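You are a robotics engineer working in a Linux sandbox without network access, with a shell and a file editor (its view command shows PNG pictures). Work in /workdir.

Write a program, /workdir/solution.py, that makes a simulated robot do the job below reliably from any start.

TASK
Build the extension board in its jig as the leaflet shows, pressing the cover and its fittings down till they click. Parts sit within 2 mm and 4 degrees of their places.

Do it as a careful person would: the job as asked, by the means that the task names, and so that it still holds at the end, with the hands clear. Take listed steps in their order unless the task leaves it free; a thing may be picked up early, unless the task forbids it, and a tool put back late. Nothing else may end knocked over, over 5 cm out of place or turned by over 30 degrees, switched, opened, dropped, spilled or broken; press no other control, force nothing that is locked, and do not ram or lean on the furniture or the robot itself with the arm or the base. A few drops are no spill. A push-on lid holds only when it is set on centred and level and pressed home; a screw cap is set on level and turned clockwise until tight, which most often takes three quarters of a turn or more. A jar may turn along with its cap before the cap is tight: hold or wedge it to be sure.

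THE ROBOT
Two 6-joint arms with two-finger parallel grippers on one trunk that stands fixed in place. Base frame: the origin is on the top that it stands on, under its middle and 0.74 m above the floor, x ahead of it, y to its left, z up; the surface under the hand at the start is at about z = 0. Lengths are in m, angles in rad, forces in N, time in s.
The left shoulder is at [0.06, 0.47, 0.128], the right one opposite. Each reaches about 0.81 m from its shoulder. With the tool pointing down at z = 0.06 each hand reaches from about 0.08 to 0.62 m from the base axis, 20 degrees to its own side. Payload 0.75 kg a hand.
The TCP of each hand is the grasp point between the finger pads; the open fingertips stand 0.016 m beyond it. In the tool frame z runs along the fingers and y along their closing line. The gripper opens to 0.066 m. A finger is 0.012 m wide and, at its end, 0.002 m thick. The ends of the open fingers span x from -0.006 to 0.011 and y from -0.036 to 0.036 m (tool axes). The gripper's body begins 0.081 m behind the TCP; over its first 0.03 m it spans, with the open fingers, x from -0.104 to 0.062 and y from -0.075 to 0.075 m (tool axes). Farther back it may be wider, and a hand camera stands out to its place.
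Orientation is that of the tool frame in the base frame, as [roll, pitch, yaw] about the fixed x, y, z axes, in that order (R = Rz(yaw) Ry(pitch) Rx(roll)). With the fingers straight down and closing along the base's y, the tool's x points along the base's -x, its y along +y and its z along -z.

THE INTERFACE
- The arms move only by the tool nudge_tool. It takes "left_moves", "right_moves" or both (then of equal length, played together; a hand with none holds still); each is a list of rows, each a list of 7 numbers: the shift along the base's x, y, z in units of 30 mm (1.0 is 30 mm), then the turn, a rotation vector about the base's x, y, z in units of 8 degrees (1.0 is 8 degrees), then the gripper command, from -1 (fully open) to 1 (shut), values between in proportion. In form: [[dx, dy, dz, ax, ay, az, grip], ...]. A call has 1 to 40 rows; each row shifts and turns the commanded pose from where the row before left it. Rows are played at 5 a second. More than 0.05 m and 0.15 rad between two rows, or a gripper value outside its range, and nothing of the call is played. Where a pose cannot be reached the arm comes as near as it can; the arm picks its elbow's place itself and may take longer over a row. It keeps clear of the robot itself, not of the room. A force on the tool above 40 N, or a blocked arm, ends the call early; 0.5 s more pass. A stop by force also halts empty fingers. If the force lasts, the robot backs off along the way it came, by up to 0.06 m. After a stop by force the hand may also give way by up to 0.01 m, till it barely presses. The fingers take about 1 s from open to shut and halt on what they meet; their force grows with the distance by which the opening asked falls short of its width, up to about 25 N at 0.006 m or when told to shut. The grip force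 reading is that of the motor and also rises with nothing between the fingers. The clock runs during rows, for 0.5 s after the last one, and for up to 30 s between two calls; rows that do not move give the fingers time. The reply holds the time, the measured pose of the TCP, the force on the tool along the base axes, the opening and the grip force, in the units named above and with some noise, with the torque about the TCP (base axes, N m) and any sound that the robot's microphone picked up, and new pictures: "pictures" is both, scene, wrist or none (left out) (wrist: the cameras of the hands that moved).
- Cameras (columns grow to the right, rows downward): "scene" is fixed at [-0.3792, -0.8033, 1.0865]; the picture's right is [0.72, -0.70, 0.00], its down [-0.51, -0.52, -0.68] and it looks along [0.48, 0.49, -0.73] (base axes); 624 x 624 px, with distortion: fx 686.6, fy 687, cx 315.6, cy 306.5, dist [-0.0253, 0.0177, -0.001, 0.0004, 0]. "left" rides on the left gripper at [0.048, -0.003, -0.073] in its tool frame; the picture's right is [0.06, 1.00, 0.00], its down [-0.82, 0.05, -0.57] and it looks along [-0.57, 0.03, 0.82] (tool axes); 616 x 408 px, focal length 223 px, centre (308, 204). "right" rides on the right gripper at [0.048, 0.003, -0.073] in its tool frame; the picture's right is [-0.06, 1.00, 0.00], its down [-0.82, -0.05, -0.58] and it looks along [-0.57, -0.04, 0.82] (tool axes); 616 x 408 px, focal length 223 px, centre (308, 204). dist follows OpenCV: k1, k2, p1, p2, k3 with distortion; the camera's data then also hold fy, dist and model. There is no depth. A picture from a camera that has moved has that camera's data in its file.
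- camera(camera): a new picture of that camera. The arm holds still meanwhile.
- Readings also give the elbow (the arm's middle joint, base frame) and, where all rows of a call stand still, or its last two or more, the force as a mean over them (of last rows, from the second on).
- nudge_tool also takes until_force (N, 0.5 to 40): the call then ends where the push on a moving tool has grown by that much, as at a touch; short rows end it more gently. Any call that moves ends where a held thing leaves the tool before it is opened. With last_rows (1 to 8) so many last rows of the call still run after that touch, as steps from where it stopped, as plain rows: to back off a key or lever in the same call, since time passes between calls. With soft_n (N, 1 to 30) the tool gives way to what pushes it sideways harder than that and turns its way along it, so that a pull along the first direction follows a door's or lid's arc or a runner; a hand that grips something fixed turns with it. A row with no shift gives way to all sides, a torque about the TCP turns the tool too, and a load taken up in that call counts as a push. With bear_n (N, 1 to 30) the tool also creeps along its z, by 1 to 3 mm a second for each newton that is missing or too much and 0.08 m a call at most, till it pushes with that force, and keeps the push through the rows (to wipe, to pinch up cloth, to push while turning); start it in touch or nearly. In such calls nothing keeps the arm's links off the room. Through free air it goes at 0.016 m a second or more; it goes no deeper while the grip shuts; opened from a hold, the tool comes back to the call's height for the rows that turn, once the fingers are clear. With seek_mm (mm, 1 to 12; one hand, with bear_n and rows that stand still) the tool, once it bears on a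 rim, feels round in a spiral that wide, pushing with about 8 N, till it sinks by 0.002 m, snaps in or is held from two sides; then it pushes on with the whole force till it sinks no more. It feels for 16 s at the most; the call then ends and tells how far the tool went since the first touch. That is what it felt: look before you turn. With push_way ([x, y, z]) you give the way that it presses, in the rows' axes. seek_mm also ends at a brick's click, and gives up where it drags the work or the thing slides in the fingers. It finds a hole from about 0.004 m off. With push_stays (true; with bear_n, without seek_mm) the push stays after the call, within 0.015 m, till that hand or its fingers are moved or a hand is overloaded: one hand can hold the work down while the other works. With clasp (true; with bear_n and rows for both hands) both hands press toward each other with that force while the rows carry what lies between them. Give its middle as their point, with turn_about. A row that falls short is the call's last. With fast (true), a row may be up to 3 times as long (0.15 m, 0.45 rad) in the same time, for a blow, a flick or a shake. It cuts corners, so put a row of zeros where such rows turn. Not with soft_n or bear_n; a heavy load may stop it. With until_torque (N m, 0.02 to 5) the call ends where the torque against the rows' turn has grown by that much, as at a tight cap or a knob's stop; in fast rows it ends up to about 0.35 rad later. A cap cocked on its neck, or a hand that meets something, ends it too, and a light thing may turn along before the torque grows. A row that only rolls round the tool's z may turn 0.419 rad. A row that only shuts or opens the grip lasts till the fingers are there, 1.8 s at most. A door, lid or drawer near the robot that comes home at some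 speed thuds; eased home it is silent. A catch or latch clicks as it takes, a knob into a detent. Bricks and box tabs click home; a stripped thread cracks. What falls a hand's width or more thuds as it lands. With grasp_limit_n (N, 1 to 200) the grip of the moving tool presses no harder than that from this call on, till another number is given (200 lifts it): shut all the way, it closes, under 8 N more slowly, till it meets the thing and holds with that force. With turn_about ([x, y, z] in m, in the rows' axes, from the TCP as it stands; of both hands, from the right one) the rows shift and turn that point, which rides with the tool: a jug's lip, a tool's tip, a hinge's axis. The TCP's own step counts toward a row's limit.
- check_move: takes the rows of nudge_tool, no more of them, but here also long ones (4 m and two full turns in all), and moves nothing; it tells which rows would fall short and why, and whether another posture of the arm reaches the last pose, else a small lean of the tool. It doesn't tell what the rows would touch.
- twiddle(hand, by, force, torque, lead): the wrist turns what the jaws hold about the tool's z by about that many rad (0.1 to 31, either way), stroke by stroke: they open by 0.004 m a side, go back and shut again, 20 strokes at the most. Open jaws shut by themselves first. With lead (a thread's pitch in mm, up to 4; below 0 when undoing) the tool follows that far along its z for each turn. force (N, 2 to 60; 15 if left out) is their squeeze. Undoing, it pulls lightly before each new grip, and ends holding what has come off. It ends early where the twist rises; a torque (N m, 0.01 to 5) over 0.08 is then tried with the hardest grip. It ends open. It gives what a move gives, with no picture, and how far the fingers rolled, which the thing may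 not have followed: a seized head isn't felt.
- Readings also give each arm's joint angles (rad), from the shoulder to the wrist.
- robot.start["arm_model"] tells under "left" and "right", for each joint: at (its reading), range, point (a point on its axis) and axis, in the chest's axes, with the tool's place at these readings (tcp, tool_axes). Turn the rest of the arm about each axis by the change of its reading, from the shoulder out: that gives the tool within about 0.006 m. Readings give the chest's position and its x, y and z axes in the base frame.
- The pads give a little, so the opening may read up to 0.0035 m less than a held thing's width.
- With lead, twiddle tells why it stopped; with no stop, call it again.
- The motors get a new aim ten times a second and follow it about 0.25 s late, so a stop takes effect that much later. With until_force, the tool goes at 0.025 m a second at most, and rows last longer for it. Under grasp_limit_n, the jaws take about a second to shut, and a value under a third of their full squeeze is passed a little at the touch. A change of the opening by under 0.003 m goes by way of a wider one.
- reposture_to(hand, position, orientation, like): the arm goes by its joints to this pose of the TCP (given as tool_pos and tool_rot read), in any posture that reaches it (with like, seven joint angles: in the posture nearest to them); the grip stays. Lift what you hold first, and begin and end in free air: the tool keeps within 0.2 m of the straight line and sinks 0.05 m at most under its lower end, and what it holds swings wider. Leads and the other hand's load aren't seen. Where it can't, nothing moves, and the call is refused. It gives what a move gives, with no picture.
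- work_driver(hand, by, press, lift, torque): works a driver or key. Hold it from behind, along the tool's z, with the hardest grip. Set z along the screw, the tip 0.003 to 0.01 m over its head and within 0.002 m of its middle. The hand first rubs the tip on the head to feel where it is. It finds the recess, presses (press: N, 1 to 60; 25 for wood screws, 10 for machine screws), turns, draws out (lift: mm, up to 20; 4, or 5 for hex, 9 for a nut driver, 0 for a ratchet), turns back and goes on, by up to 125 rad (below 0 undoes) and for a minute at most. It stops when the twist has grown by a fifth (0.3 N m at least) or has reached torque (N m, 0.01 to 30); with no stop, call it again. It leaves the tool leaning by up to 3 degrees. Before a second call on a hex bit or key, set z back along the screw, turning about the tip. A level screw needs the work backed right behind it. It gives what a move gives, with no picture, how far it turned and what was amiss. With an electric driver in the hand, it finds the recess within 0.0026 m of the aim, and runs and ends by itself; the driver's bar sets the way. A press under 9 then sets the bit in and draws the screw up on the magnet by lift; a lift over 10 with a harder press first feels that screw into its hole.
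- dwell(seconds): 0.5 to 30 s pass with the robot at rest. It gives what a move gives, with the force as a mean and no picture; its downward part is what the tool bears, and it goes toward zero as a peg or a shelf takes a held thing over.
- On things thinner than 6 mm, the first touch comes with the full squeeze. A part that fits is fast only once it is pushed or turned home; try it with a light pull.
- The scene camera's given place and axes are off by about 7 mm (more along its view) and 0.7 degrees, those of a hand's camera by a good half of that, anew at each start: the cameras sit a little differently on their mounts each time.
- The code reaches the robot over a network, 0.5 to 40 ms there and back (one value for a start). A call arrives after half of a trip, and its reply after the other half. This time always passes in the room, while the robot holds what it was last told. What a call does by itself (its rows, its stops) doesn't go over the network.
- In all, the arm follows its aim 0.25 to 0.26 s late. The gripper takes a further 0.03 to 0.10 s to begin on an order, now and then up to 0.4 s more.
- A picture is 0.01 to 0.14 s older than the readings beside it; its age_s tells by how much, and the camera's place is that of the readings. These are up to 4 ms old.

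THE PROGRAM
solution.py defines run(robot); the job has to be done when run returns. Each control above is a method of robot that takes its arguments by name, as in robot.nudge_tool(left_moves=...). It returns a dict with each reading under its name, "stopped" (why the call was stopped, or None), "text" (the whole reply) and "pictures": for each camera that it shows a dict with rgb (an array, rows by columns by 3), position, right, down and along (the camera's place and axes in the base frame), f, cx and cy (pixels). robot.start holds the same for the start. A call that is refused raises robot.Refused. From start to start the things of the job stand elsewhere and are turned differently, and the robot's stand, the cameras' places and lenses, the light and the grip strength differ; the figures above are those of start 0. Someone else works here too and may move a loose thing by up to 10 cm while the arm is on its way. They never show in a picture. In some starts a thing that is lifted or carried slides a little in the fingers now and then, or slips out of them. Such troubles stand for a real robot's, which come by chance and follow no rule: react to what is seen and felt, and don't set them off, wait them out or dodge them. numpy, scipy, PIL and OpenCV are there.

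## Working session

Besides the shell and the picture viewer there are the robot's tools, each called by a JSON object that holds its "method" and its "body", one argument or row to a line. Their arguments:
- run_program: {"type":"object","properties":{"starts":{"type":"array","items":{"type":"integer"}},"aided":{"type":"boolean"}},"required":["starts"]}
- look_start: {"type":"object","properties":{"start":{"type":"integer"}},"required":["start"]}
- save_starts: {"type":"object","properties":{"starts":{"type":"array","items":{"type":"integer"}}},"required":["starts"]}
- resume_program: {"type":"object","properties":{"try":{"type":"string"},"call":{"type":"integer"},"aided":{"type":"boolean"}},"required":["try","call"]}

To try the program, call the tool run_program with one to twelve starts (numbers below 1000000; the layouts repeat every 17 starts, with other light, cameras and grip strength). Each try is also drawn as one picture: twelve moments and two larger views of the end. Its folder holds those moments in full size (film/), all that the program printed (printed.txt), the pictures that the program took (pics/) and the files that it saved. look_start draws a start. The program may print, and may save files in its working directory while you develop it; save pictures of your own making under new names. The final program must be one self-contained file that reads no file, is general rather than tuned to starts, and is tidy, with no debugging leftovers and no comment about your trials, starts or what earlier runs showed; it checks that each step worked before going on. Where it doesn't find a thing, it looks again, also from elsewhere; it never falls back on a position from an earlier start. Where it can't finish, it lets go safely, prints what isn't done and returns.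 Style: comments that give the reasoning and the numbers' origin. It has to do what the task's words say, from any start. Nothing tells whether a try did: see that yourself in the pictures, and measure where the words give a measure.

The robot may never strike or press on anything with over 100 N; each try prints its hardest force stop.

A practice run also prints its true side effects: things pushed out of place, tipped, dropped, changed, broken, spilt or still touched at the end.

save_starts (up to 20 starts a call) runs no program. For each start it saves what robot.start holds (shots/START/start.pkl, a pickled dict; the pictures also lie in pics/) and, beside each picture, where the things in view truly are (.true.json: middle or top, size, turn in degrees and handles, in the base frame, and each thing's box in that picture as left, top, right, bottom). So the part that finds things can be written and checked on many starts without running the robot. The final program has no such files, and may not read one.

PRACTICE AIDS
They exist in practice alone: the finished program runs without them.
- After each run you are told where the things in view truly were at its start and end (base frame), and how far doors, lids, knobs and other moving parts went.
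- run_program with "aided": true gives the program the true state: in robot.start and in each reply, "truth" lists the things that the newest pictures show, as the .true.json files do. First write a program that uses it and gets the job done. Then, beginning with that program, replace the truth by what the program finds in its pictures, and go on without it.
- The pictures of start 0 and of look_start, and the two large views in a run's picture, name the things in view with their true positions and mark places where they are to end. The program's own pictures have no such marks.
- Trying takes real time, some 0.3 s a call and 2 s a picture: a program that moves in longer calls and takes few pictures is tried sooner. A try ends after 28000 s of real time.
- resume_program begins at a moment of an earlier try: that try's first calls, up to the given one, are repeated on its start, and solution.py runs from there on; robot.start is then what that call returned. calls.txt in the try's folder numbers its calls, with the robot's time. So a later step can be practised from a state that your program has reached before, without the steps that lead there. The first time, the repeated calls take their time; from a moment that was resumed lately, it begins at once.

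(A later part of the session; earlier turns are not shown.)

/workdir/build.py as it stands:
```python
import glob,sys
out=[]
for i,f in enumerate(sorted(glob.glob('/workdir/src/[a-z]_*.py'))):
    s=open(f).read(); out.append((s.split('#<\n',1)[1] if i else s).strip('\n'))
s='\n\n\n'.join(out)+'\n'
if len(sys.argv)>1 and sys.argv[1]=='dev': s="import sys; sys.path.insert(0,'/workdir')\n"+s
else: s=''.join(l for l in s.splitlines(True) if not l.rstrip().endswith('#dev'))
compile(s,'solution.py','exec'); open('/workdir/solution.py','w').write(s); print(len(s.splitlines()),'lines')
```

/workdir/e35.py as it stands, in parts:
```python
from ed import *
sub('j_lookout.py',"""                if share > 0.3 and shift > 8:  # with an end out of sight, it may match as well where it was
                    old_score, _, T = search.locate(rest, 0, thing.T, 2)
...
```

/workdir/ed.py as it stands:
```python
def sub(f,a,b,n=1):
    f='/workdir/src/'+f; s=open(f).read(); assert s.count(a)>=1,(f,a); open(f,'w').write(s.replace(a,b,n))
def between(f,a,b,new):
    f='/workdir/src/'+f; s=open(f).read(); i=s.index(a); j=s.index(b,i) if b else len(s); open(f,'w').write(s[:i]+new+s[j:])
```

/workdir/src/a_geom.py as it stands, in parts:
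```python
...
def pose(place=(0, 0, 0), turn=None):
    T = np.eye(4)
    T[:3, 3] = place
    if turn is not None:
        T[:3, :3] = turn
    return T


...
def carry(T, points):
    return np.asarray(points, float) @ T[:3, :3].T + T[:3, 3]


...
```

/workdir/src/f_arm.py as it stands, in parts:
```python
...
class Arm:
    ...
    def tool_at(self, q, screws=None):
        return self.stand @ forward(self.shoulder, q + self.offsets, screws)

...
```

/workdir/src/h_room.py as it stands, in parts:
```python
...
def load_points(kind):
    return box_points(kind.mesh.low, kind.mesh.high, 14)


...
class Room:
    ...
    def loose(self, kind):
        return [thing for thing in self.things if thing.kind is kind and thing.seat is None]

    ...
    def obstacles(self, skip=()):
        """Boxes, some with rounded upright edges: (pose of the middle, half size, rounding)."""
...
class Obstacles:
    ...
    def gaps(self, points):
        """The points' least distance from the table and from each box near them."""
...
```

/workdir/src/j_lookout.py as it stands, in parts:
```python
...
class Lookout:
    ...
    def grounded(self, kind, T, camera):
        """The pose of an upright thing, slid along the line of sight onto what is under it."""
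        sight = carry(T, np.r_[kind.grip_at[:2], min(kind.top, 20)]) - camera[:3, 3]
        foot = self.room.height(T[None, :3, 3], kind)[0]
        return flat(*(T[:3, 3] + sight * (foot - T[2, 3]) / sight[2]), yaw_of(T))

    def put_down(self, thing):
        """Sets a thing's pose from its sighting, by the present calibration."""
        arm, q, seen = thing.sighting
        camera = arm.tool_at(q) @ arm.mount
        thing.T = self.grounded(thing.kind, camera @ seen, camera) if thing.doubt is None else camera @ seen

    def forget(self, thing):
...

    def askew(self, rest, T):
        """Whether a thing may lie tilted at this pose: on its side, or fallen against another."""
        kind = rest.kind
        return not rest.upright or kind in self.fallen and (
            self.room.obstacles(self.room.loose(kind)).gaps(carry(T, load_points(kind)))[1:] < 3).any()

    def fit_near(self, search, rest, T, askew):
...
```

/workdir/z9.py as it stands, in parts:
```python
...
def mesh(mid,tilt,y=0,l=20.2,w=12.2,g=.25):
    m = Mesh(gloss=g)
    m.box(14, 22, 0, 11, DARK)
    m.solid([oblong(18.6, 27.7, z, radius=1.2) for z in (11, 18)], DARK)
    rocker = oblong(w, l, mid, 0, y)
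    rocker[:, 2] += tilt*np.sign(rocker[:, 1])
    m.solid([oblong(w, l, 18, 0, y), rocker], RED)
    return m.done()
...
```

```bash
cd /workdir && cp solution.py old/final_032.py && cp -r src old/src9 && cat src/f_arm.py src/h_room.py
```

```text
from e_kinematics import *
#<
# ---------------------------------------------------------------------------------------------
# One arm. Its joints are springs with friction, so each is aimed beyond its goal by its sag and by
# what friction holds back. Rows only shift the robot's aim, so `aim` is an estimate of it, which
# every miss corrects.
# ---------------------------------------------------------------------------------------------

DESCENT = np.array([1, 1, 1, 0, -1, 1])                 # the way each joint turns in a fine approach
STIFFNESS = np.array([43, 265, 227, 78, 37, 10]) * 1e3  # N mm per rad
WIDEST = 66                                             # mm between the open fingers


class Setback(Exception):
    """A step did not go as planned; the job recovers and tries that step again."""


def sag(q):
    """How far the weight of upper arm, forearm and hand turns the joints from their aim."""
    upper, fore, hand = np.sin(np.cumsum(q[[1, 2, 4]]) + [0.2, 0, 0])
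    return np.array([0, 17 * upper + 9 * fore + 4 * hand, 12 * fore, 0, 5 * hand, 0]) / 1000


def aim_for(q, ways):
    """The aim that brings the joints to q, turning these ways. Friction grows with the load."""
    friction = np.array([4, 3, 5, 2, 1.5, 6]) / 1000 + np.abs(sag(q)) * [0, 0.45, 0.25, 0, 0, 0]
    return q - sag(q) + ways * friction


def finger_body(gap):
    return [(mesh, pose(Y * side * gap / 2)) for side, mesh in FINGERS.items()]


def carriage_corners(gap, side):
    """The bracket that joins a finger to the gripper's rail, in the tool's frame."""
    outline = ((17, -38), (25.5, -47), (29, -56), (22, -66), (-24, -66), (-19, -38))
    return np.array([[x, side * (gap / 2 + y), z] for x, z in outline for y in (4.5, 35)])


class Arm:
    def __init__(self, robot, hand):
        self.robot, self.hand = robot, hand
        self.side = 1 if hand == "left" else -1
        self.shoulder = np.array([60.0, 470 * self.side, 128])
        self.offsets = np.zeros(6)  # the true angles less the read ones
        self.stand = np.eye(4)      # how the whole arm is tilted and raised over the table
        self.ways = np.zeros(6)     # the way in which each joint has turned last
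        self.adrift = False         # whether the robot has changed its aim by itself
        self.opening, self.heard = WIDEST, ""
        self.held, self.width = None, 0  # (thing, its pose in the tool), and the gap that it leaves
        self.anchor = None               # its pose in the camera as it was taken, or after a slide
        self.mishaps = []                # the tool's poses at the setbacks of the present step
        self.read(robot.start)
        self.aim = self.q - sag(self.q)
        picture = robot.start["pictures"][hand]
        axes = Rotation.from_matrix(np.transpose([picture[name] for name in ("right", "down", "along")]))
        self.mount = inv(self.tool) @ pose(1000 * np.array(picture["position"]), axes.as_matrix())

    def read(self, reply):
        turn = Rotation.from_euler("xyz", reply[self.hand + "_tool_rot"]).as_matrix()
        # The joint angles are read in coarse steps; the tool's pose gives them more finely.
        self.q = inverse(self.shoulder, pose(1000 * np.array(reply[self.hand + "_tool_pos"]), turn))
        self.gap = 1000 * reply[self.hand + "_finger_gap"]
        self.reply = reply

    def tool_at(self, q, screws=None):
        return self.stand @ forward(self.shoulder, q + self.offsets, screws)

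    @property
    def tool(self):
        return self.tool_at(self.q)

    def carry_along(self):
        if self.held:
            thing, in_tool = self.held
            thing.T = self.tool @ in_tool

    def joints(self, T):
        """The readings at which the tool truly has this pose, with the wrist's roll wrapped."""
        return wrap(inverse(self.shoulder, inv(self.stand) @ T) - self.offsets)

    def spare(self, T):
        """The least angle by which a joint could still turn at this pose; negative out of reach."""
        q = self.joints(T)
        return min((q - LOWEST).min(), (HIGHEST - q).min())

    def within_reach(self, T, reach=592):
        """The pose, drawn level toward the shoulder if the wrist would be farther than `reach`."""
        wrist = T[:3, 3] - HAND * T[:3, 2] - self.shoulder
        share = np.sqrt(max(reach ** 2 - wrist[2] ** 2, 1)) / np.hypot(*wrist[:2])
        return pose(wrist * [1, 1, 0] * min(share - 1, 0)) @ T

    def holds(self):
        """Whether the thing that was taken is still between the fingers."""
        return self.held is not None and abs(self.gap - self.width) < 4

    def nudge(self, rows, picture=False, **options):
        """Plays rows of [shift, turn] in the robot's units and tells why they were stopped, if so."""
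        grip = float(np.clip(1 - 2 * self.opening / WIDEST, -1, 1))
        self.read(self.robot.nudge_tool(**{self.hand + "_moves": [[*row, grip] for row in rows]},
                                        pictures="wrist" if picture else "none", **options))
        self.carry_along()
        self.heard += " " + (self.reply.get("heard") or "")
        return self.reply["stopped"]

    def play(self, aims, rest=0, picture=False):
        """Plays one row for each aim and `rest` still ones."""
        rows, before = [], forward(self.shoulder, self.aim)
        for aim in list(aims) + [aims[-1] if len(aims) else self.aim] * rest:
            self.aim, after = aim, forward(self.shoulder, aim)
            shift, turn = (after - before)[:3, 3], rotvec(after[:3, :3] @ before[:3, :3].T)
            count = 1 + int(max(np.linalg.norm(shift) / 48, np.linalg.norm(turn) / 0.145))  # a row's limits
            rows += [np.r_[shift / 30 / count, turn / (8 * DEG) / count].tolist()] * count
            before = after
        for first in range(0, len(rows), 40):
            why = self.nudge(rows[first:first + 40], picture and first + 40 >= len(rows))
            if why:
                # The robot now aims at where it was stopped, and the arm settles round that.
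                self.nudge([[0] * 6] * 4)
                self.aim, self.ways, self.adrift = self.q - sag(self.q), np.zeros(6), True
                raise Setback(f"the {self.hand} arm was {why}")
            if self.held and not self.holds():
                self.adrift = True
                raise Setback(f"the {self.hand} hand has lost its load")

    def learn(self, wanted, share):
        """Friction explains a miss of 0.02 rad at most; more than that is a touch."""
        self.aim = self.aim - share * np.clip(wrap(wanted - self.q), -0.02, 0.02)

    def follow(self, path, picture=False):
        """Moves through free air along joint angles, a row for each. It ends 2 mm or so off."""
        aims = []
        for before, q in zip([self.q, *path], path):
            self.ways = np.where(np.abs(q - before) > 0.002, np.sign(q - before), self.ways)
            aims.append(aim_for(q, self.ways))
        self.play(aims, 1 + picture, picture)
        if self.adrift or np.abs(wrap(path[-1] - self.q)).max() > 0.08:
            trace('EV adrift', 1000 * wrap(path[-1] - self.q))  #dev
            self.aim, self.adrift = aim_for(self.q, self.ways), False
        else:
            self.learn(path[-1], 0.3)

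    def line(self, goal, step):
        """Joint angles along the straight way to a pose, `step` mm or 4 degrees apart."""
        start = self.tool
        shift, turn = (goal - start)[:3, 3], rotvec(goal[:3, :3] @ start[:3, :3].T)
        count = int(max(np.linalg.norm(shift) / step, np.linalg.norm(turn) / (4 * DEG))) + 1
        path = [self.joints(pose(start[:3, 3] + share * shift, rot(share * turn) @ start[:3, :3]))
                for share in np.arange(1, count + 1) / count]
        return np.unwrap([self.q] + path, axis=0)[1:]

    def move(self, goal, step=10, picture=False):
        self.follow(self.line(goal, step), picture)

    def home_in(self, goal, tolerance, point=FINGERTIP):
        """Brings `point` of the tool to within `tolerance` mm of the upright line through its place.

        Small corrections are lost in the friction, but a whole approach repeats to 1 mm or better.
        So the aim backs off upward and sideways till every joint has turned round, and comes again.
        """
        q, self.ways = self.joints(goal), DESCENT
        end = forward(self.shoulder, aim_for(q, DESCENT))
        back = 20 * Z + 0.016 * np.cross(end[:3, 3] - self.shoulder, Z)
        excess = []
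        for tries in range(9):
            self.play([inverse(self.shoulder, self.within_reach(pose(share * back) @ end, 603))
                       for share in (1, 1, 0.65, 0.38, 0.18, 0.06, 0)], 1)
            self.learn(q, max(0.7 - 0.15 * tries, 0.4))  # later misses are mostly scatter
            miss = carry(goal, point) - carry(self.tool, point)
            turn = np.linalg.norm(rotvec(goal[:3, :3] @ self.tool[:3, :3].T) * [0.5, 0.5, 1])
            trace('home', miss, turn / DEG)  #dev
            if max(np.hypot(*miss[:2]), abs(miss[2]) - 2, turn / (0.7 * DEG)) < tolerance + 0.07 * tries:
                break
            excess.append(-miss[2])
            if tries > 1 and min(excess[-3:]) > max(2.5, excess[-3] - 2.5):  # too high, and getting no lower
                self.adrift = True
                raise Setback(f"something is in the way of the {self.hand} hand")

    def lower(self, depth, lead=6):
        """Goes straight down by `depth` mm and tells how many are left if something stops it.

        The aim leads by `lead` mm at most, and presses with a little under 1 N for each.
        """
        top, start, asked, went = self.tool[2, 3], forward(self.shoulder, self.aim), 0, 0
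        while depth - went > 0.4 and asked - went < lead - 1.5:
            step = min(depth - went + 0.2, lead - (asked - went))
            sunk = asked + np.linspace(0, step, int(step / 1.5) + 2)[1:]
            self.play([inverse(self.shoulder, pose(-Z * s) @ start) for s in sunk], 1)
            asked, went = asked + step, top - self.tool[2, 3]
        return depth - went

    def seek(self):
        """Has the robot feel round for the hole under the held part and push the part down it."""
        why = self.nudge([[0] * 6] * 2, bear_n=5, seek_mm=4, push_way=[0, 0, -1])
        trace('EV seek', why and why[24:60], self.reply.get(f'the {self.hand} tool went since the first touch'))  #dev
        self.aim, self.ways, self.adrift = self.q, np.zeros(6), True

    def pushed(self, aim, force):
        """An aim changed so that the joints' springs add a force straight down at the fingertips."""
        screws = []
        tip = carry(self.tool_at(self.q, screws), FINGERTIP)
        return aim + np.array(screws) @ np.r_[-Z, np.cross(tip, -Z)] * force / STIFFNESS

    def grip(self, opening, picture=False):
        """The fingers take a second for their whole way and may start late; a row lasts 0.2 s."""
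        rows = 2 + int(5 * abs(opening - self.opening) / WIDEST)
        self.opening = opening
        self.play([], rows, picture)

    def view(self, fingers=False):
        """A picture from here, less what the gripper hides (but for `fingers`, its blades)."""
        if self.hand not in (self.reply.get("pictures") or ()):
            self.play([], 1, picture=True)
        view = View(self.reply["pictures"][self.hand], self.tool @ self.mount)
        view.arm, view.q = self, self.q
        mask = np.zeros(view.hidden.shape, np.uint8)
        hulls = [carriage_corners(self.gap, side) for side in FINGERS]
        if not fingers:
            hulls += [carry(place, mesh.corners) for mesh, place in finger_body(self.gap)]
        for corners in hulls:
            uv = np.clip(view.project(carry(inv(self.mount), corners)), -3000, 3000)
            cv2.fillConvexPoly(mask, cv2.convexHull(uv.round().astype(np.int32)), 1)
        view.hidden = cv2.dilate(mask, np.ones((5, 5), np.uint8)) > 0
        return view
from g_calibration import *
#<
# ---------------------------------------------------------------------------------------------
# The room as boxes, the hand as points, and the choice of grasps and ways that keep them apart.
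# ---------------------------------------------------------------------------------------------

NEAR = 20       # mm beyond which an obstacle is of no concern
CRUISE = 40     # least height of a travelling hand: over any loose part, wherever it was put
# What stands of the robot on the table, as (x, y, radius, height): the mast, and for each arm its
# base plate and column.
FIXTURES = ((0, 0, 58, 110), (-25, 0, 57, 600),
            (40, 470, 108, 24), (60, 470, 72, 180), (40, -470, 108, 24), (60, -470, 72, 180))
# The robot itself keeps its hands out of this space round each column, as check_move tells.
SHUNNED = ((65, 470, 109, 78), (60, 470, 79, 195), (65, -470, 109, 78), (60, -470, 79, 195))
# The jig is part of the bench, which is therefore given in its frame: the middle and half size of the
# top and of the wall behind it, and the lamps' posts at its far corners.
BENCH, WALL = ((0, 30), (600, 400)), ((0, 480), (1500, 50))
POSTS = ((575, 380), (-575, 380), (-645, 380))


class Thing:
    """One object with its best known pose."""

    def __init__(self, rest, T):
        self.kind, self.rest, self.T = rest.kind, rest, T
        self.sighting = None     # the best one: (arm, joint angles, pose in the camera)
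        self.distance = np.inf   # from which that was taken
        self.merit = 0           # how well it has matched at best
        self.confirmed = None, 0  # the last picture that it was fitted to, and how well it matched
        self.lead = 0            # by how much its present turn has matched better than any other
        self.doubt = None        # if it may lie tilted: the covariance of its pose, in the base frame
        self.seat = None         # its pose in the board's frame, once it is built in


def box_points(low, high, spacing):
    """Points on the edges and faces of a box."""
    axes = [np.linspace(a, b, int((b - a) / spacing) + 2) for a, b in zip(low, high)]
    points = np.stack(np.meshgrid(*axes), -1).reshape(-1, 3)
    return points[((points == low) | (points == high)).any(1)]


# The gripper's rail, its two camera brackets and the wrist, within the stated outline.
GRIPPER = np.vstack([box_points(low, high, 22) for low, high in (
    ((-28, -76, -111), (28, 76, -66)), ((-104, -26, -125), (64, 26, -72)), ((-45, -45, -230), (45, 45, -125)))])


@functools.lru_cache(64)
def hand_points(gap):
    points = [GRIPPER]
    for side, (mesh, place) in zip(FINGERS, finger_body(gap)):
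        root, tip = carry(place, mesh.faces[0][0][::-1]), carry(place, mesh.faces[-1][0])
        for share in (0, 0.07, 0.14, 0.22, 0.31, 0.42, 0.55, 0.75, 1):
            ring = tip + share * (root - tip)
            points += [ring, (ring + np.roll(ring, 1, 0)) / 2]
        points.append(carriage_corners(gap, side))
    return np.vstack(points)


def load_points(kind):
    return box_points(kind.mesh.low, kind.mesh.high, 14)


def overlap(a, b):
    """Whether two parts are taken to lie deep in each other."""
    def share(inner, outer):
        mesh, points = outer.kind.mesh, carry(inv(outer.T) @ inner.T @ inv(inner.rest.T), inner.rest.probes - 3 * Z)
        return ((points > mesh.low - 3) & (points < mesh.high + 1)).all(1).mean()

    stacked = a.kind is not b.kind and (a.kind in (SHELL, COVER) or b.kind in (SHELL, COVER))
    return bool(a.kind.grips and b.kind.grips) and not stacked and max(share(a, b), share(b, a)) > 0.4


class Room:
    def __init__(self):
        self.things, self.random = [], np.random.default_rng(0)

    def holds(self, points, margin=10):
        """Whether these points lie on the bench, within the stretch that the arms serve."""
        held = (np.abs(points[:, :2] - (320, 0)) < (350, 740)).all(1)
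        for jig in self.loose(JIG):
            held &= (np.abs(carry(inv(jig.T), points[:, :3])[:, :2] - BENCH[0]) + margin < BENCH[1]).all(1)
        return held

    def fixtures(self):
        return FIXTURES + tuple((*carry(jig.T, [x, y, 0])[:2], 18, 900) for jig in self.loose(JIG) for x, y in POSTS)

    def loose(self, kind):
        return [thing for thing in self.things if thing.kind is kind and thing.seat is None]

    def built(self):
        return [thing for thing in self.things if thing.seat is not None]

    def height(self, points, kind):
        """The height at which a part's foot would rest at these points."""
        height = np.zeros(len(points))
        for thing in self.things if kind.grips else ():
            if thing.kind in (STAND, BLOCK, JIG) or thing.kind in (SHELL, COVER) and thing.seat is not None:
                low, high = thing.kind.mesh.blocks[0]
                local = carry(inv(thing.T), points[:, :3])[:, :2]
                over = ((local > low[:2]) & (local < high[:2])).all(1)
                sunk = 0
                if thing.kind is RACKS.get(kind):  # a strip fits its slot only with its middle at the slot's
                    sunk = SLOT * (np.abs(local[over, 0]) < 45) if thing.kind is STAND else kind.depth
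                height[over] = np.maximum(height[over], thing.T[2, 3] + high[2] - sunk)
        return height

    def dropped(self, kind, T):
        """The pose in which a part comes to lie from T: over all else, with its middle lowest."""
        mesh = kind.mesh
        middle = carry(T, (mesh.low + mesh.high) / 2)
        points = np.vstack([carry(T, mesh.corners + share * (mesh.successors - mesh.corners)) - middle
                            for share in np.arange(0, 1, min(12 / kind.radius, 0.5))])
        # A brush of 1.5 mm with an edge may be an error of the position, so the part is shrunk by that.
        inner = (points @ T[:3, :3] * (1 - 3 / (mesh.high - mesh.low))) @ T[:3, :3].T + middle
        sky = View.from_above(1)
        below = [(thing.kind.mesh, inv(sky.camera) @ thing.T) for thing in self.things
                 if thing.kind is not LEAFLET and (thing.kind is not kind or thing.seat is not None)]
        ground = np.maximum(sky.camera[2, 3] - sky.cast(below, sky.project(carry(inv(sky.camera), inner)))[1], 0)
        z, a, b = optimize.linprog([1, 0, 0], -np.c_[np.ones(len(points)), points[:, :2]], points[:, 2] - ground,
                                   bounds=[(0, None), (-0.6, 0.6), (-0.6, 0.6)]).x
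        return pose(np.r_[middle[:2], z], rot(np.arctan([b, -a, 0]))) @ pose(-middle) @ T

    def obstacles(self, skip=()):
        """Boxes, some with rounded upright edges: (pose of the middle, half size, rounding)."""
        boxes = [(flat(x, y), (0, 0, height), radius) for x, y, radius, height in self.fixtures() + SHUNNED]
        boxes += [(jig.T @ flat(*WALL[0]), (*WALL[1], 900), 0) for jig in self.loose(JIG)]
        for thing in self.things:
            if thing.kind is LEAFLET:  # its leaning face and its prop, 8 mm thicker than they are
                face = thing.T @ pose(turn=rot(-X * LEAFLET_LEAN))
                boxes += [(face @ pose((0, 5, 153)), (218, 13, 161), 0),
                          (thing.T @ pose((0, 140, 0)), (218, 61, 150), 0)]
            elif thing not in skip:
                boxes += [(thing.T @ pose((low + high) / 2), (high - low) / 2, 0)
                          for low, high in thing.kind.mesh.blocks]
        return Obstacles(boxes)

    def free_spots(self, thing, rest):
        """Poses on bare table near a thing, with 25 mm round it for the fingers."""
        corners = carry(rest.T, thing.kind.mesh.corners)
        half = np.r_[corners.max(0)[:2] + 15, 0]
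        ground, obstacles = box_points(5 * Z - half, 5 * Z + half, 12), self.obstacles([thing])
        places = [(x, y) for x in range(120, 500, 30) for y in range(-570, 571, 30)]
        spots = []
        for x, y in sorted(places, key=lambda place: np.linalg.norm(thing.T[:2, 3] - place)):
            yaw = self.random.uniform(0, np.pi)
            for turn in (yaw, yaw + QUARTER):
                points = carry(flat(x, y, 0, turn), ground)
                if (obstacles.gaps(points)[1:] > 10).all() and self.holds(points, 60).all():
                    spots += [flat(x, y, 0, turn + half_turn) @ rest.T for half_turn in (0, np.pi)]
            if len(spots) >= (80 if rest.upright else 8):
                break
        return spots


class Obstacles:
    def __init__(self, boxes):
        poses, self.halves, self.roundings = (np.array(column, float) for column in zip(*boxes))
        self.turns, self.middles = poses[:, :3, :3], poses[:, :3, 3]
        self.extents = np.einsum("bij,bj->bi", np.abs(self.turns), self.halves) + NEAR + self.roundings[:, None]

    def gaps(self, points):
        """The points' least distance from the table and from each box near them."""
        gaps, low, high = [points[:, 2].min()], points.min(0), points.max(0)
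        for b in np.flatnonzero(((self.middles - self.extents < high) & (self.middles + self.extents > low)).all(1)):
            near = points[(np.abs(points - self.middles[b]) < self.extents[b]).all(1)]
            if len(near):
                out = np.abs((near - self.middles[b]) @ self.turns[b]) - self.halves[b]
                side = (np.hypot(*np.maximum(out[:, :2], 0).T) + np.minimum(out[:, :2].max(1), 0)
                        - self.roundings[b])
                out = np.c_[side, out[:, 2]]
                gaps.append((np.hypot(*np.maximum(out, 0).T) + np.minimum(out.max(1), 0)).min())
        return np.array(gaps)

    def crowding(self, points):
        """A cost that is slight for gaps over 4 mm and grows steeply as they close."""
        return np.exp(np.minimum((2 - self.gaps(points)) / 1.2, 12)).sum()

    def opening(self, tool, width):
        """(cost, opening) of the fingers round a part: they like 8 mm a side and make do with 3.5."""
        openings = [(penalty, min(width + extra, WIDEST)) for extra, penalty in ((16, 0), (12, 0.1), (7, 0.7))]
        return min((penalty + self.crowding(carry(tool, hand_points(opening))), opening)
                   for penalty, opening in openings)


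def raised(T, height):
    return pose(Z * height) @ T


def joint_path(arm, corners):
    """Joint angles through these postures, in rows of at most 25 mm and 0.11 rad."""
    path = []
    for a, b in zip(corners, corners[1:]):
        poses = [arm.tool_at(a + share * (b - a)) for share in np.linspace(0, 1, 5)]
        steps = np.array([to_twist(inv(p) @ q) for p, q in zip(poses, poses[1:])])
        count = int(4 * max(np.linalg.norm(steps[:, :3], axis=1).max() / 25,
                            np.linalg.norm(steps[:, 3:], axis=1).max() / 0.11) + 0.99)
        path += [a + (b - a) * k / count for k in range(1, count + 1)]
    return path or corners[-1:]


def plan_way(arm, goal, obstacles, points):
    """The shortest of many ways to a pose that keeps `points` of the tool 15 mm off everything."""
    random = np.random.default_rng(0)

    def clearance(path):
        cloud = np.vstack([carry(arm.tool_at(q), points) for q in path])
        return min(obstacles.gaps(cloud).min(), cloud[:, 2].min() - CRUISE + 15)

    def above(T, q, height):
        higher = arm.joints(arm.within_reach(raised(T, height))) if height > 0 else q
        return q + wrap(higher - q)

    # From close quarters the way leads straight up first; into them, straight down.
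    ends = (arm.tool, arm.q), (goal, arm.joints(goal))
    clear = [max((above(T, q, height) for height in range(0, 90, 10)), key=lambda q: min(clearance([q]), 12))
             for T, q in ends]
    wanted, heights = min(15, clearance(clear) - 2), [arm.tool_at(q)[2, 3] for q in clear]
    ways = [clear]
    for level in min(heights) + np.arange(0, 200, 12):
        up, down = (above(T, q, max(level, height) - T[2, 3]) for (T, q), height in zip(ends, heights))
        ways.append([up, down])
        for _ in range(12):
            # Detours, with the wrist's roll done early, late or at a spot where a long part has room.
            waist = (up[0] + down[0]) / 2 + random.uniform(-1, 1) * (abs(up[0] - down[0]) / 2 + 0.3)
            place = arm.shoulder * [1, 1, 0] + rot(Z * waist) @ [random.uniform(190, 520), 0, level]
            via = arm.joints(arm.within_reach(pose(place, DOWN)))
            rolls = [np.r_[via[:5], up[5] + share * (down[5] - up[5])]
                     for share in np.sort(np.clip(random.uniform(-0.7, 1.7, 2), 0, 1))]
            ways.append([up, *rolls, down])

    def length(corners):
        places = [arm.tool_at(q)[:3, 3] for q in (clear[0], *corners, clear[1])]
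        return np.linalg.norm(np.diff(places, axis=0) * [1, 1, 2], axis=1).sum()

    best = (-np.inf, None)
    for corners in sorted(ways, key=length):
        room = clearance(joint_path(arm, [clear[0], *corners, clear[1]]))
        best = max(best, (room, corners), key=lambda entry: entry[0])
        if best[0] >= wanted:
            break
    if best[0] < min(wanted, 3):
        raise Setback(f"the {arm.hand} arm has no clear way")
    return joint_path(arm, [arm.q, *best[1], ends[1][1]])


class Grasp:
    """One way to hold a part: `tool` is the tool's pose in the part's frame."""

    def __init__(self, tips, turn, width, lean, cost):
        self.width, self.cost = width, cost
        self.tool = pose(tips, rot(Z * turn) @ rot(Y * lean) @ DOWN) @ pose(-FINGERTIP)


@functools.cache
def grasps_of(kind, upright):
    """An upright part is held as it will be built in; a fallen one anyhow, by its upper part."""
    if upright:
        slides = np.array([0, -0.5, 0.5, -1, 1]) * kind.slide if kind.slide else [0]
        # The corner of a leaning fingertip, 5 mm from its middle, hangs lower.
        return [Grasp(kind.grip_at + [slide, 0, 5 * abs(np.sin(lean))], turn + flip, width, lean, (slide / 35) ** 2)
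                for turn, width in kind.grips for flip in (0, np.pi)
                for lean in np.arange(-36, 37, 6) * DEG for slide in slides]
    grips = [(QUARTER, 16)] if kind in STRIPS.values() else kind.grips  # a strip's tab, by its ends
    return [Grasp(kind.grip_at + 4 * Z - rot(Z * (turn + flip)) @ rot(Y * lean) @ Z * depth,
                  turn + flip, width, lean, cost)
            for turn, width in grips for flip in (0, np.pi) for lean in np.arange(-180, 180, 5) * DEG
            for depth, cost in ((3, 0), (1, 1.5), (-1, 5))]


def strain(arm, T):
    """A cost for leaning, for working near a joint's end, and for doing again what has gone wrong."""
    lean = np.pi - tilt_of(T)
    if lean > 56 * DEG:  # the gripper's body would meet the table
        return np.inf
    spare = min(arm.spare(T), arm.spare(raised(T, 30)))
    repeats = sum(np.linalg.norm((T - other)[:2, 3]) < 70 and np.trace(T[:3, :3] @ other[:3, :3].T) > 2.85
                  for other in arm.mishaps)  # a trace of 2.85 is a turn of 22 degrees
    return np.inf if spare < 0.03 else 0.06 / spare + (lean / (17 * DEG)) ** 2 + 0.4 * repeats ** 3


Transfer = collections.namedtuple("Transfer", "cost arm grasp opening target")


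def plan_transfer(arms, thing, targets, obstacles, kept=None):
    """The best way to bring a thing to one of `targets`. The grasp of the `kept` one is preferred."""
    options = []
    for arm, grasp in itertools.product(arms, grasps_of(thing.kind, thing.rest.upright)):
        cost = grasp.cost + strain(arm, thing.T @ grasp.tool) - (bool(kept) and kept[1:3] == (arm, grasp))
        if cost < np.inf:
            options += [(cost + strain(arm, T @ grasp.tool), arm, grasp, T) for T in targets]

    taking = functools.cache(lambda grasp: obstacles.opening(thing.T @ grasp.tool, grasp.width))
    best = Transfer(np.inf, None, None, None, None)
    for cost, arm, grasp, T in sorted(options, key=lambda option: option[0]):
        if cost >= best.cost:
            break
        cost += taking(grasp)[0]
        if cost < best.cost:
            cost += obstacles.opening(raised(T, 2.5 * thing.kind.clicks) @ grasp.tool, grasp.width)[0]
        if cost < best.cost:
            best = Transfer(cost, arm, grasp, taking(grasp)[1], T)
    return best
```

```bash
cd /workdir && cat src/i_search.py
```

```text
from h_room import *
#<
# ---------------------------------------------------------------------------------------------
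# Finding things. A pose is judged by probes: points on the thing's top, which should show its
# colours where nothing known explains them, and points round it, which should show what is known.
# ---------------------------------------------------------------------------------------------

def likeness(pixels, colour, ceiling=np.inf, slack=0.07, darkest=0.5, brightest=1.7):
    """1 for pixels that have this colour in some light; 0.6 where the hue is `slack` rad off.

    A channel that is at the `ceiling` may be brighter in truth, and so says nothing about the light.
    """
    free = colour * (pixels < ceiling)
    scale = np.clip(((pixels * free).sum(-1) + brightest) / ((colour * free).sum(-1) + 1), darkest, brightest)
    miss = ((pixels - np.minimum(scale[..., None] * colour, ceiling)) ** 2).sum(-1)
    return np.exp(-0.5 * miss / (16 + slack ** 2 * (pixels ** 2).sum(-1)))


def command(camera, places, radius=0):
    """How well a camera makes out things at these places: 0 too far or too slanting, 1 well."""
    way = camera[:3, 3] - places[:, :3]
    distance = np.linalg.norm(way, axis=1)
    return np.clip(np.minimum((560 + radius / 2 - distance) / 160, (way[:, 2] / distance - 0.45) / 0.3), 0, 1)


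class Rest:
    """One way for a thing to lie on a level surface: `T` is its pose over the point (0, 0, 0)."""

    def __init__(self, kind, turn):
        corners = kind.mesh.corners @ turn.T
        low, high = corners.min(0), corners.max(0)
        self.kind, self.upright = kind, turn[2, 2] > 0.9
        self.T = pose(-np.r_[(low + high)[:2] / 2, low[2]], turn)
        half, self.top = (high - low)[:2] / 2, (high - low)[2]
        self.radius = np.linalg.norm(half)
        pitch = np.clip(self.radius / 100, 0.25, 0.7)  # about 200 pixels to its length
        eye = View.from_above(pitch)
        grid = np.stack(np.meshgrid(*[np.arange(-h, h) for h in half / pitch + 2]), -1)
        colour, depth, owner = eye.cast([(kind.mesh, inv(eye.camera) @ self.T)], grid.reshape(-1, 2))
        self.palette, label = np.unique(colour.round(), axis=0, return_inverse=True)
        label = label.reshape(grid.shape[:2])
        inner = ndimage.distance_transform_edt(ndimage.morphological_gradient(label, 2) == 0) * pitch
        # Probes keep off the blurred borders, and small patches of colour get more than their share.
        height = np.where(owner == 0, eye.camera[2, 3] - depth, np.inf)
        weight = (np.minimum(inner + pitch / 2, 3).ravel() ** 2 * np.exp(np.minimum(height, 25) / 20)
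                  * (height < 85) * (likeness(colour, TABLE, slack=0.02, darkest=0.3) < 0.9))
        weight /= np.sqrt(np.bincount(label.ravel(), weight) + 1e-9)[label.ravel()]
        chosen = np.searchsorted(np.cumsum(weight), (np.arange(PROBES) + 0.5) / PROBES * weight.sum())
        self.probes = carry(eye.camera, eye.rays(grid.reshape(-1, 2)[chosen]) * depth[chosen, None])
        self.labels = label.ravel()[chosen]
        # Each place round it is probed at its foot's height and at its top's: one of them is in sight.
        outline = oblong(*(2 * half + 8), 0, radius=min(half.min(), 6) + 3)
        run = np.r_[0, np.cumsum(np.linalg.norm(outline - np.roll(outline, -1, 0), axis=1))]
        ring = np.transpose([np.interp(np.arange(RING) / RING * run[-1], run, np.r_[c, c[0]]) for c in outline.T])
        self.points = np.vstack([self.probes, ring, ring + Z * min(self.top, 30)])

    def place(self, T):
        """(x, y, z, yaw) of the spot that the thing lies on at pose T."""
        spot = T @ inv(self.T)
        return np.r_[spot[:3, 3], yaw_of(spot)]


PROBES, RING = 80, 24


@functools.cache
def rests_of(kind):
    """Upright first, then the ways in which a part may have fallen. Long ones don't stand on end."""
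    turns = [0 * X]
    if kind.grips:
        turns += [X * QUARTER, X * np.pi]
    if kind.grips and kind.turns != ROUND:
        turns += [-X * QUARTER] + [Y * QUARTER, -Y * QUARTER] * int(kind.radius < 50)
    return [Rest(kind, rot(turn)) for turn in turns]


class Search:
    """Looks for things in one picture. `plain` is how well the known explains each pixel."""

    def __init__(self, view, room):
        self.view, self.room, self.scene = view, room, []
        self.random = np.random.default_rng(0)
        self.blind = view.hidden.copy()
        self.plain = likeness(view.rgb, np.float32(TABLE), view.ceiling, 0.033, 0.42)
        self.plain *= (view.rgb >= view.ceiling).sum(2) < 2  # those may as well belong to a white part
        v, u = np.nonzero((self.plain < 0.7) & ~self.blind)
        eye, feet = view.camera[:3, 3], view.ground(np.c_[u, v], 0)
        for x, y, radius, height in room.fixtures():
            # The point of each ray, below the fixture's top, that comes nearest to its axis.
            way, off = eye[:2] - feet[:, :2], [x, y] - feet[:, :2]
            share = np.clip((way * off).sum(1) / (way * way).sum(1), 0, min(height / eye[2], 1))
            self.blind[v, u] |= np.hypot(*(off - share[:, None] * way).T) < radius + 5
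        # The robot's outline is known only roughly, so whatever dark adjoins it is left out too.
        self.blind |= ndimage.binary_dilation(self.blind, iterations=12, mask=(view.rgb.max(2) < 75) & (self.plain < 0.7))
        self.spots, self.matches = np.nonzero((self.plain < 0.7) & ~self.blind), {}
        # Floor and walls lie outside the hull of the table's colour.
        table = cv2.findNonZero(cv2.erode(np.uint8((self.plain > 0.7) & ~self.blind), np.ones((7, 7))))
        self.table = np.zeros(self.blind.shape, np.uint8)
        if table is not None:
            cv2.fillConvexPoly(self.table, cv2.convexHull(table), 1)

    def match(self, colour):
        if tuple(colour) not in self.matches:
            self.matches[tuple(colour)] = likeness(self.view.rgb[self.spots], colour, self.view.ceiling)
        return self.matches[tuple(colour)]

    def explain(self, items):
        """Takes in meshes with their poses in the camera, so that only what is new stands out."""
        view, (height, width) = self.view, self.blind.shape
        self.scene = self.scene + items
        grid = np.stack(np.meshgrid(np.arange(0, width, 2), np.arange(0, height, 2)), -1) + 0.5
        corners = view.project(np.vstack([carry(T, mesh.corners) for mesh, T in items]))
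        inside = ((grid > corners.min(0) - 2) & (grid < corners.max(0) + 2)).all(-1)
        if not inside.any():
            return
        colour, owner = np.tile(np.float32(TABLE), inside.shape + (1,)), np.full(inside.shape, -1)
        colour[inside], _, owner[inside] = view.cast(items, grid[inside])
        near = cv2.resize(cv2.dilate(np.uint8(owner >= 0), np.ones((5, 5))), (width, height)) > 0
        if items[0][0] is LEAFLET.mesh:  # its drawings of the parts must not be taken for them
            self.blind |= near
            return
        tinted = colour.copy()
        for index in range(len(items)):  # the light and the exposure tint each thing a little
            own = (owner == index) & ~self.blind[::2, ::2]
            if own.sum() > 200:
                gain = np.median(view.rgb[::2, ::2][own] / colour[own], axis=0) + 0.01
                tinted[owner == index] *= np.clip(gain / gain.mean(), 0.85, 1.15) * np.clip(gain.mean(), 0.7, 1.4)
        colour, tinted = (cv2.resize(image, (width, height)) for image in (colour, tinted))
        v, u = (index[near[self.spots]] for index in self.spots)
        for image, dv, du in ((colour, 0, 0), *((tinted, *step) for step in ((0, 0), (2, 0), (-2, 0), (0, 2), (0, -2)))):
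            drawn = image[np.clip(v + dv, 0, height - 1), np.clip(u + du, 0, width - 1)]
            self.plain[v, u] = np.maximum(self.plain[v, u], likeness(view.rgb[v, u], drawn, view.ceiling, 0.06, 0.3, 1.6))
        self.plain[v, u] = np.maximum(self.plain[v, u], view.rgb[v, u].max(1) < 35)  # deep shadow

    def pixels(self, rest, places):
        """For each place (x, y, z, yaw), the rest's points as flat pixel indices, and which show."""
        view, (x, y, z) = self.view, np.float32(rest.points.T)
        place = np.float32(places).T[..., None]
        c, s = np.cos(place[3]), np.sin(place[3])
        world = (place[0] + c * x - s * y, place[1] + s * x + c * y, place[2] + z)
        right, down, along = (row[3] + sum(a * b for a, b in zip(row, world))
                              for row in np.float32(inv(view.camera)[:3]))
        scale = np.float32(view.f) / np.maximum(along, 1)
        u, v = (np.int32(a * scale + np.float32(middle + 0.5)) for a, middle in zip((right, down), view.centre))
        shown = (u > 0) & (u < view.size[0]) & (v > 0) & (v < view.size[1])
        index = (v * view.size[0] + u) * shown
        return index, shown & ~self.blind.ravel()[index]

    def judge(self, rest, gains, places):
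        """Each place's score, at most 1, and the share of its points that are in sight."""
        index, shown = self.pixels(rest, places)
        gain = (gains[rest.labels, index[:, :PROBES]] * shown[:, :PROBES]).sum(1)
        round_it = np.where(shown, self.plain.ravel()[index], -1)[:, PROBES:].reshape(-1, 2, RING).max(1)
        clutter = np.where(round_it < 0, 0, 1 - round_it).sum(1)
        top, ring = shown[:, :PROBES].mean(1), (round_it >= 0).mean(1)
        if rest.kind is LEAFLET:  # it hides what is round it
            clutter, ring = 0, top
        return (gain / PROBES / (top + 0.1) - 0.8 * clutter / RING / (ring + 0.1)) * 1.1, np.minimum(top, ring)

    def locate(self, rest, least_share, near=None, within=8, tried=(), any_turn=False):
        """The best place, anywhere or `within` so many mm of a pose: (score, share in sight, pose)."""
        plain, random = self.plain[self.spots], self.random
        gains = np.tile(-0.6 * self.plain, (len(rest.palette), 1, 1))
        places = [np.zeros((0, 4))]
        for label in np.unique(rest.labels):
            gain = 0.25 + 0.75 * self.match(rest.palette[label]) - plain
            gains[label][self.spots] = np.maximum(gain, -0.6)
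            # Guesses put a probe on a pixel of its colour, at any turn.
            v, u = (index[(gain > 0.6) & ~self.blind[self.spots]] for index in self.spots)
            feet = self.view.ground(np.c_[u, v], 0)
            fitting = (self.table[v, u] > 0) & self.room.holds(feet) & (command(self.view.camera, feet) > 0)
            if near is None and fitting.sum() > 5:
                probes = np.repeat(rest.probes[rest.labels == label], min(10 + fitting.sum() // 4, 25), 0)
                pick = random.choice(np.flatnonzero(fitting), len(probes))
                uv, yaw = np.c_[u[pick], v[pick]], random.uniform(-np.pi, np.pi, len(probes))
                if rest.kind is LEAFLET:  # it faces the robot
                    yaw = yaw / 6 - QUARTER
                floor = self.room.height(self.view.ground(uv, probes[:, 2:]), rest.kind)
                spot = self.view.ground(uv, (probes[:, 2] + floor)[:, None])
                spot = spot[:, 0] + 1j * spot[:, 1] - (probes[:, 0] + 1j * probes[:, 1]) * np.exp(1j * yaw)
                places.append(np.c_[spot.real, spot.imag, floor, yaw])
        if near is not None:
            places.append(rest.place(near) + random.normal(size=(400, 4)) * random.uniform(0, 1, (400, 1))
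                          * [within, within, 0, 0.1])
            places[-1][:, 3] += any_turn * random.uniform(-np.pi, np.pi, 400)
        places, gains = np.vstack(places), gains.reshape(len(gains), -1)
        # The best guesses breed, in ever finer steps. Unrelated ones are kept so as not to get stuck.
        for size in (0.12 * rest.radius + 2, 0.06 * rest.radius + 1.5, 0.02 * rest.radius + 1, 1, 0):
            places = places[self.room.holds(places) & (command(self.view.camera, places, rest.radius) > 0)]
            for T in tried:
                places = places[np.linalg.norm(places - rest.place(T), axis=1) > 25]
            places[:, 2] = self.room.height(places, rest.kind)
            if not len(places):
                return 0, 0, None
            score, share = self.judge(rest, gains, places)
            # Where a picture leaves the place open, as along a half-seen part, the expected one wins.
            astray = 0 if near is None else np.linalg.norm((places - rest.place(near))[:, :2], axis=1) / within
            order = np.argsort(2 * np.maximum(least_share + 0.05 - share, 0) + 0.04 * astray - 0.2 * share - score)
            if not size or score[order[0]] < 0.05:
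                break
            cells = np.round(places[order] / [3 * size, 3 * size, np.inf, 3 * size / rest.radius])
            places = places[order[np.sort(np.unique(cells[:200], axis=0, return_index=True)[1])[:12]]]
            # Copies turned end for end about the topmost probes keep a tab in place.
            pivot = rest.probes[rest.probes[:, 2] > rest.probes[:, 2].max() - 1, :2].mean(0) @ [1, 1j]
            shift = 2 * pivot * np.exp(1j * places[:3, 3])
            places = np.vstack([places, places[:3] + np.c_[shift.real, shift.imag, 0 * shift.real, np.pi + 0 * shift.real]])
            steps = random.normal(size=(360, 4)) * [size, size, 0, size / rest.radius]
            places = np.vstack([places, np.tile(places, (360, 1))[:360] + steps * random.uniform(0.2, 1, (360, 1))])
        return score[order[0]], share[order[0]], flat(*places[order[0]]) @ rest.T
```

```bash
cd /workdir && cat > e40.py <<'EOF'
from ed import *
sub('j_lookout.py','''        arm, q, seen = thing.sighting
        camera = arm.tool_at(q) @ arm.mount
        thing.T = self.grounded(thing.kind, camera @ seen, camera) if thing.doubt is None else camera @ seen
''','''        (arm, q, seen), kind = thing.sighting, thing.kind
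        camera = arm.tool_at(q) @ arm.mount
        T = camera @ seen
        if thing.doubt is None:
            T = self.grounded(kind, T, camera)
        elif kind.radius < 50:
            # A small thing shows its distance poorly, but with nothing near, its lowest corner is on the table.
            sight = (T - camera)[:3, 3]
            lying = pose(-sight * carry(T, kind.mesh.corners)[:, 2].min() / sight[2]) @ T
            if not self.touches(kind, T) and not self.touches(kind, lying):
                T = lying
        thing.T = T
''')
sub('j_lookout.py','''    def askew(self, rest, T):
        """Whether a thing may lie tilted at this pose: on its side, or fallen against another."""
        kind = rest.kind
        return not rest.upright or kind in self.fallen and (
            self.room.obstacles(self.room.loose(kind)).gaps(carry(T, load_points(kind)))[1:] < 3).any()
''','''    def touches(self, kind, T):
        """Whether a part at this pose comes within 3 mm of anything but the table and its own like."""
        return (self.room.obstacles(self.room.loose(kind)).gaps(carry(T, load_points(kind)))[1:] < 3).any()

    def askew(self, rest, T):
        """Whether a thing may lie tilted at this pose: on its side, or fallen against another."""
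        return not rest.upright or rest.kind in self.fallen and self.touches(rest.kind, T)
''')
EOF
python e40.py && cp inject.off inject.txt && echo "3 4 6 7 8 9 10 11 12" > inject.txt && python build.py dev
```

```text
2328 lines
```

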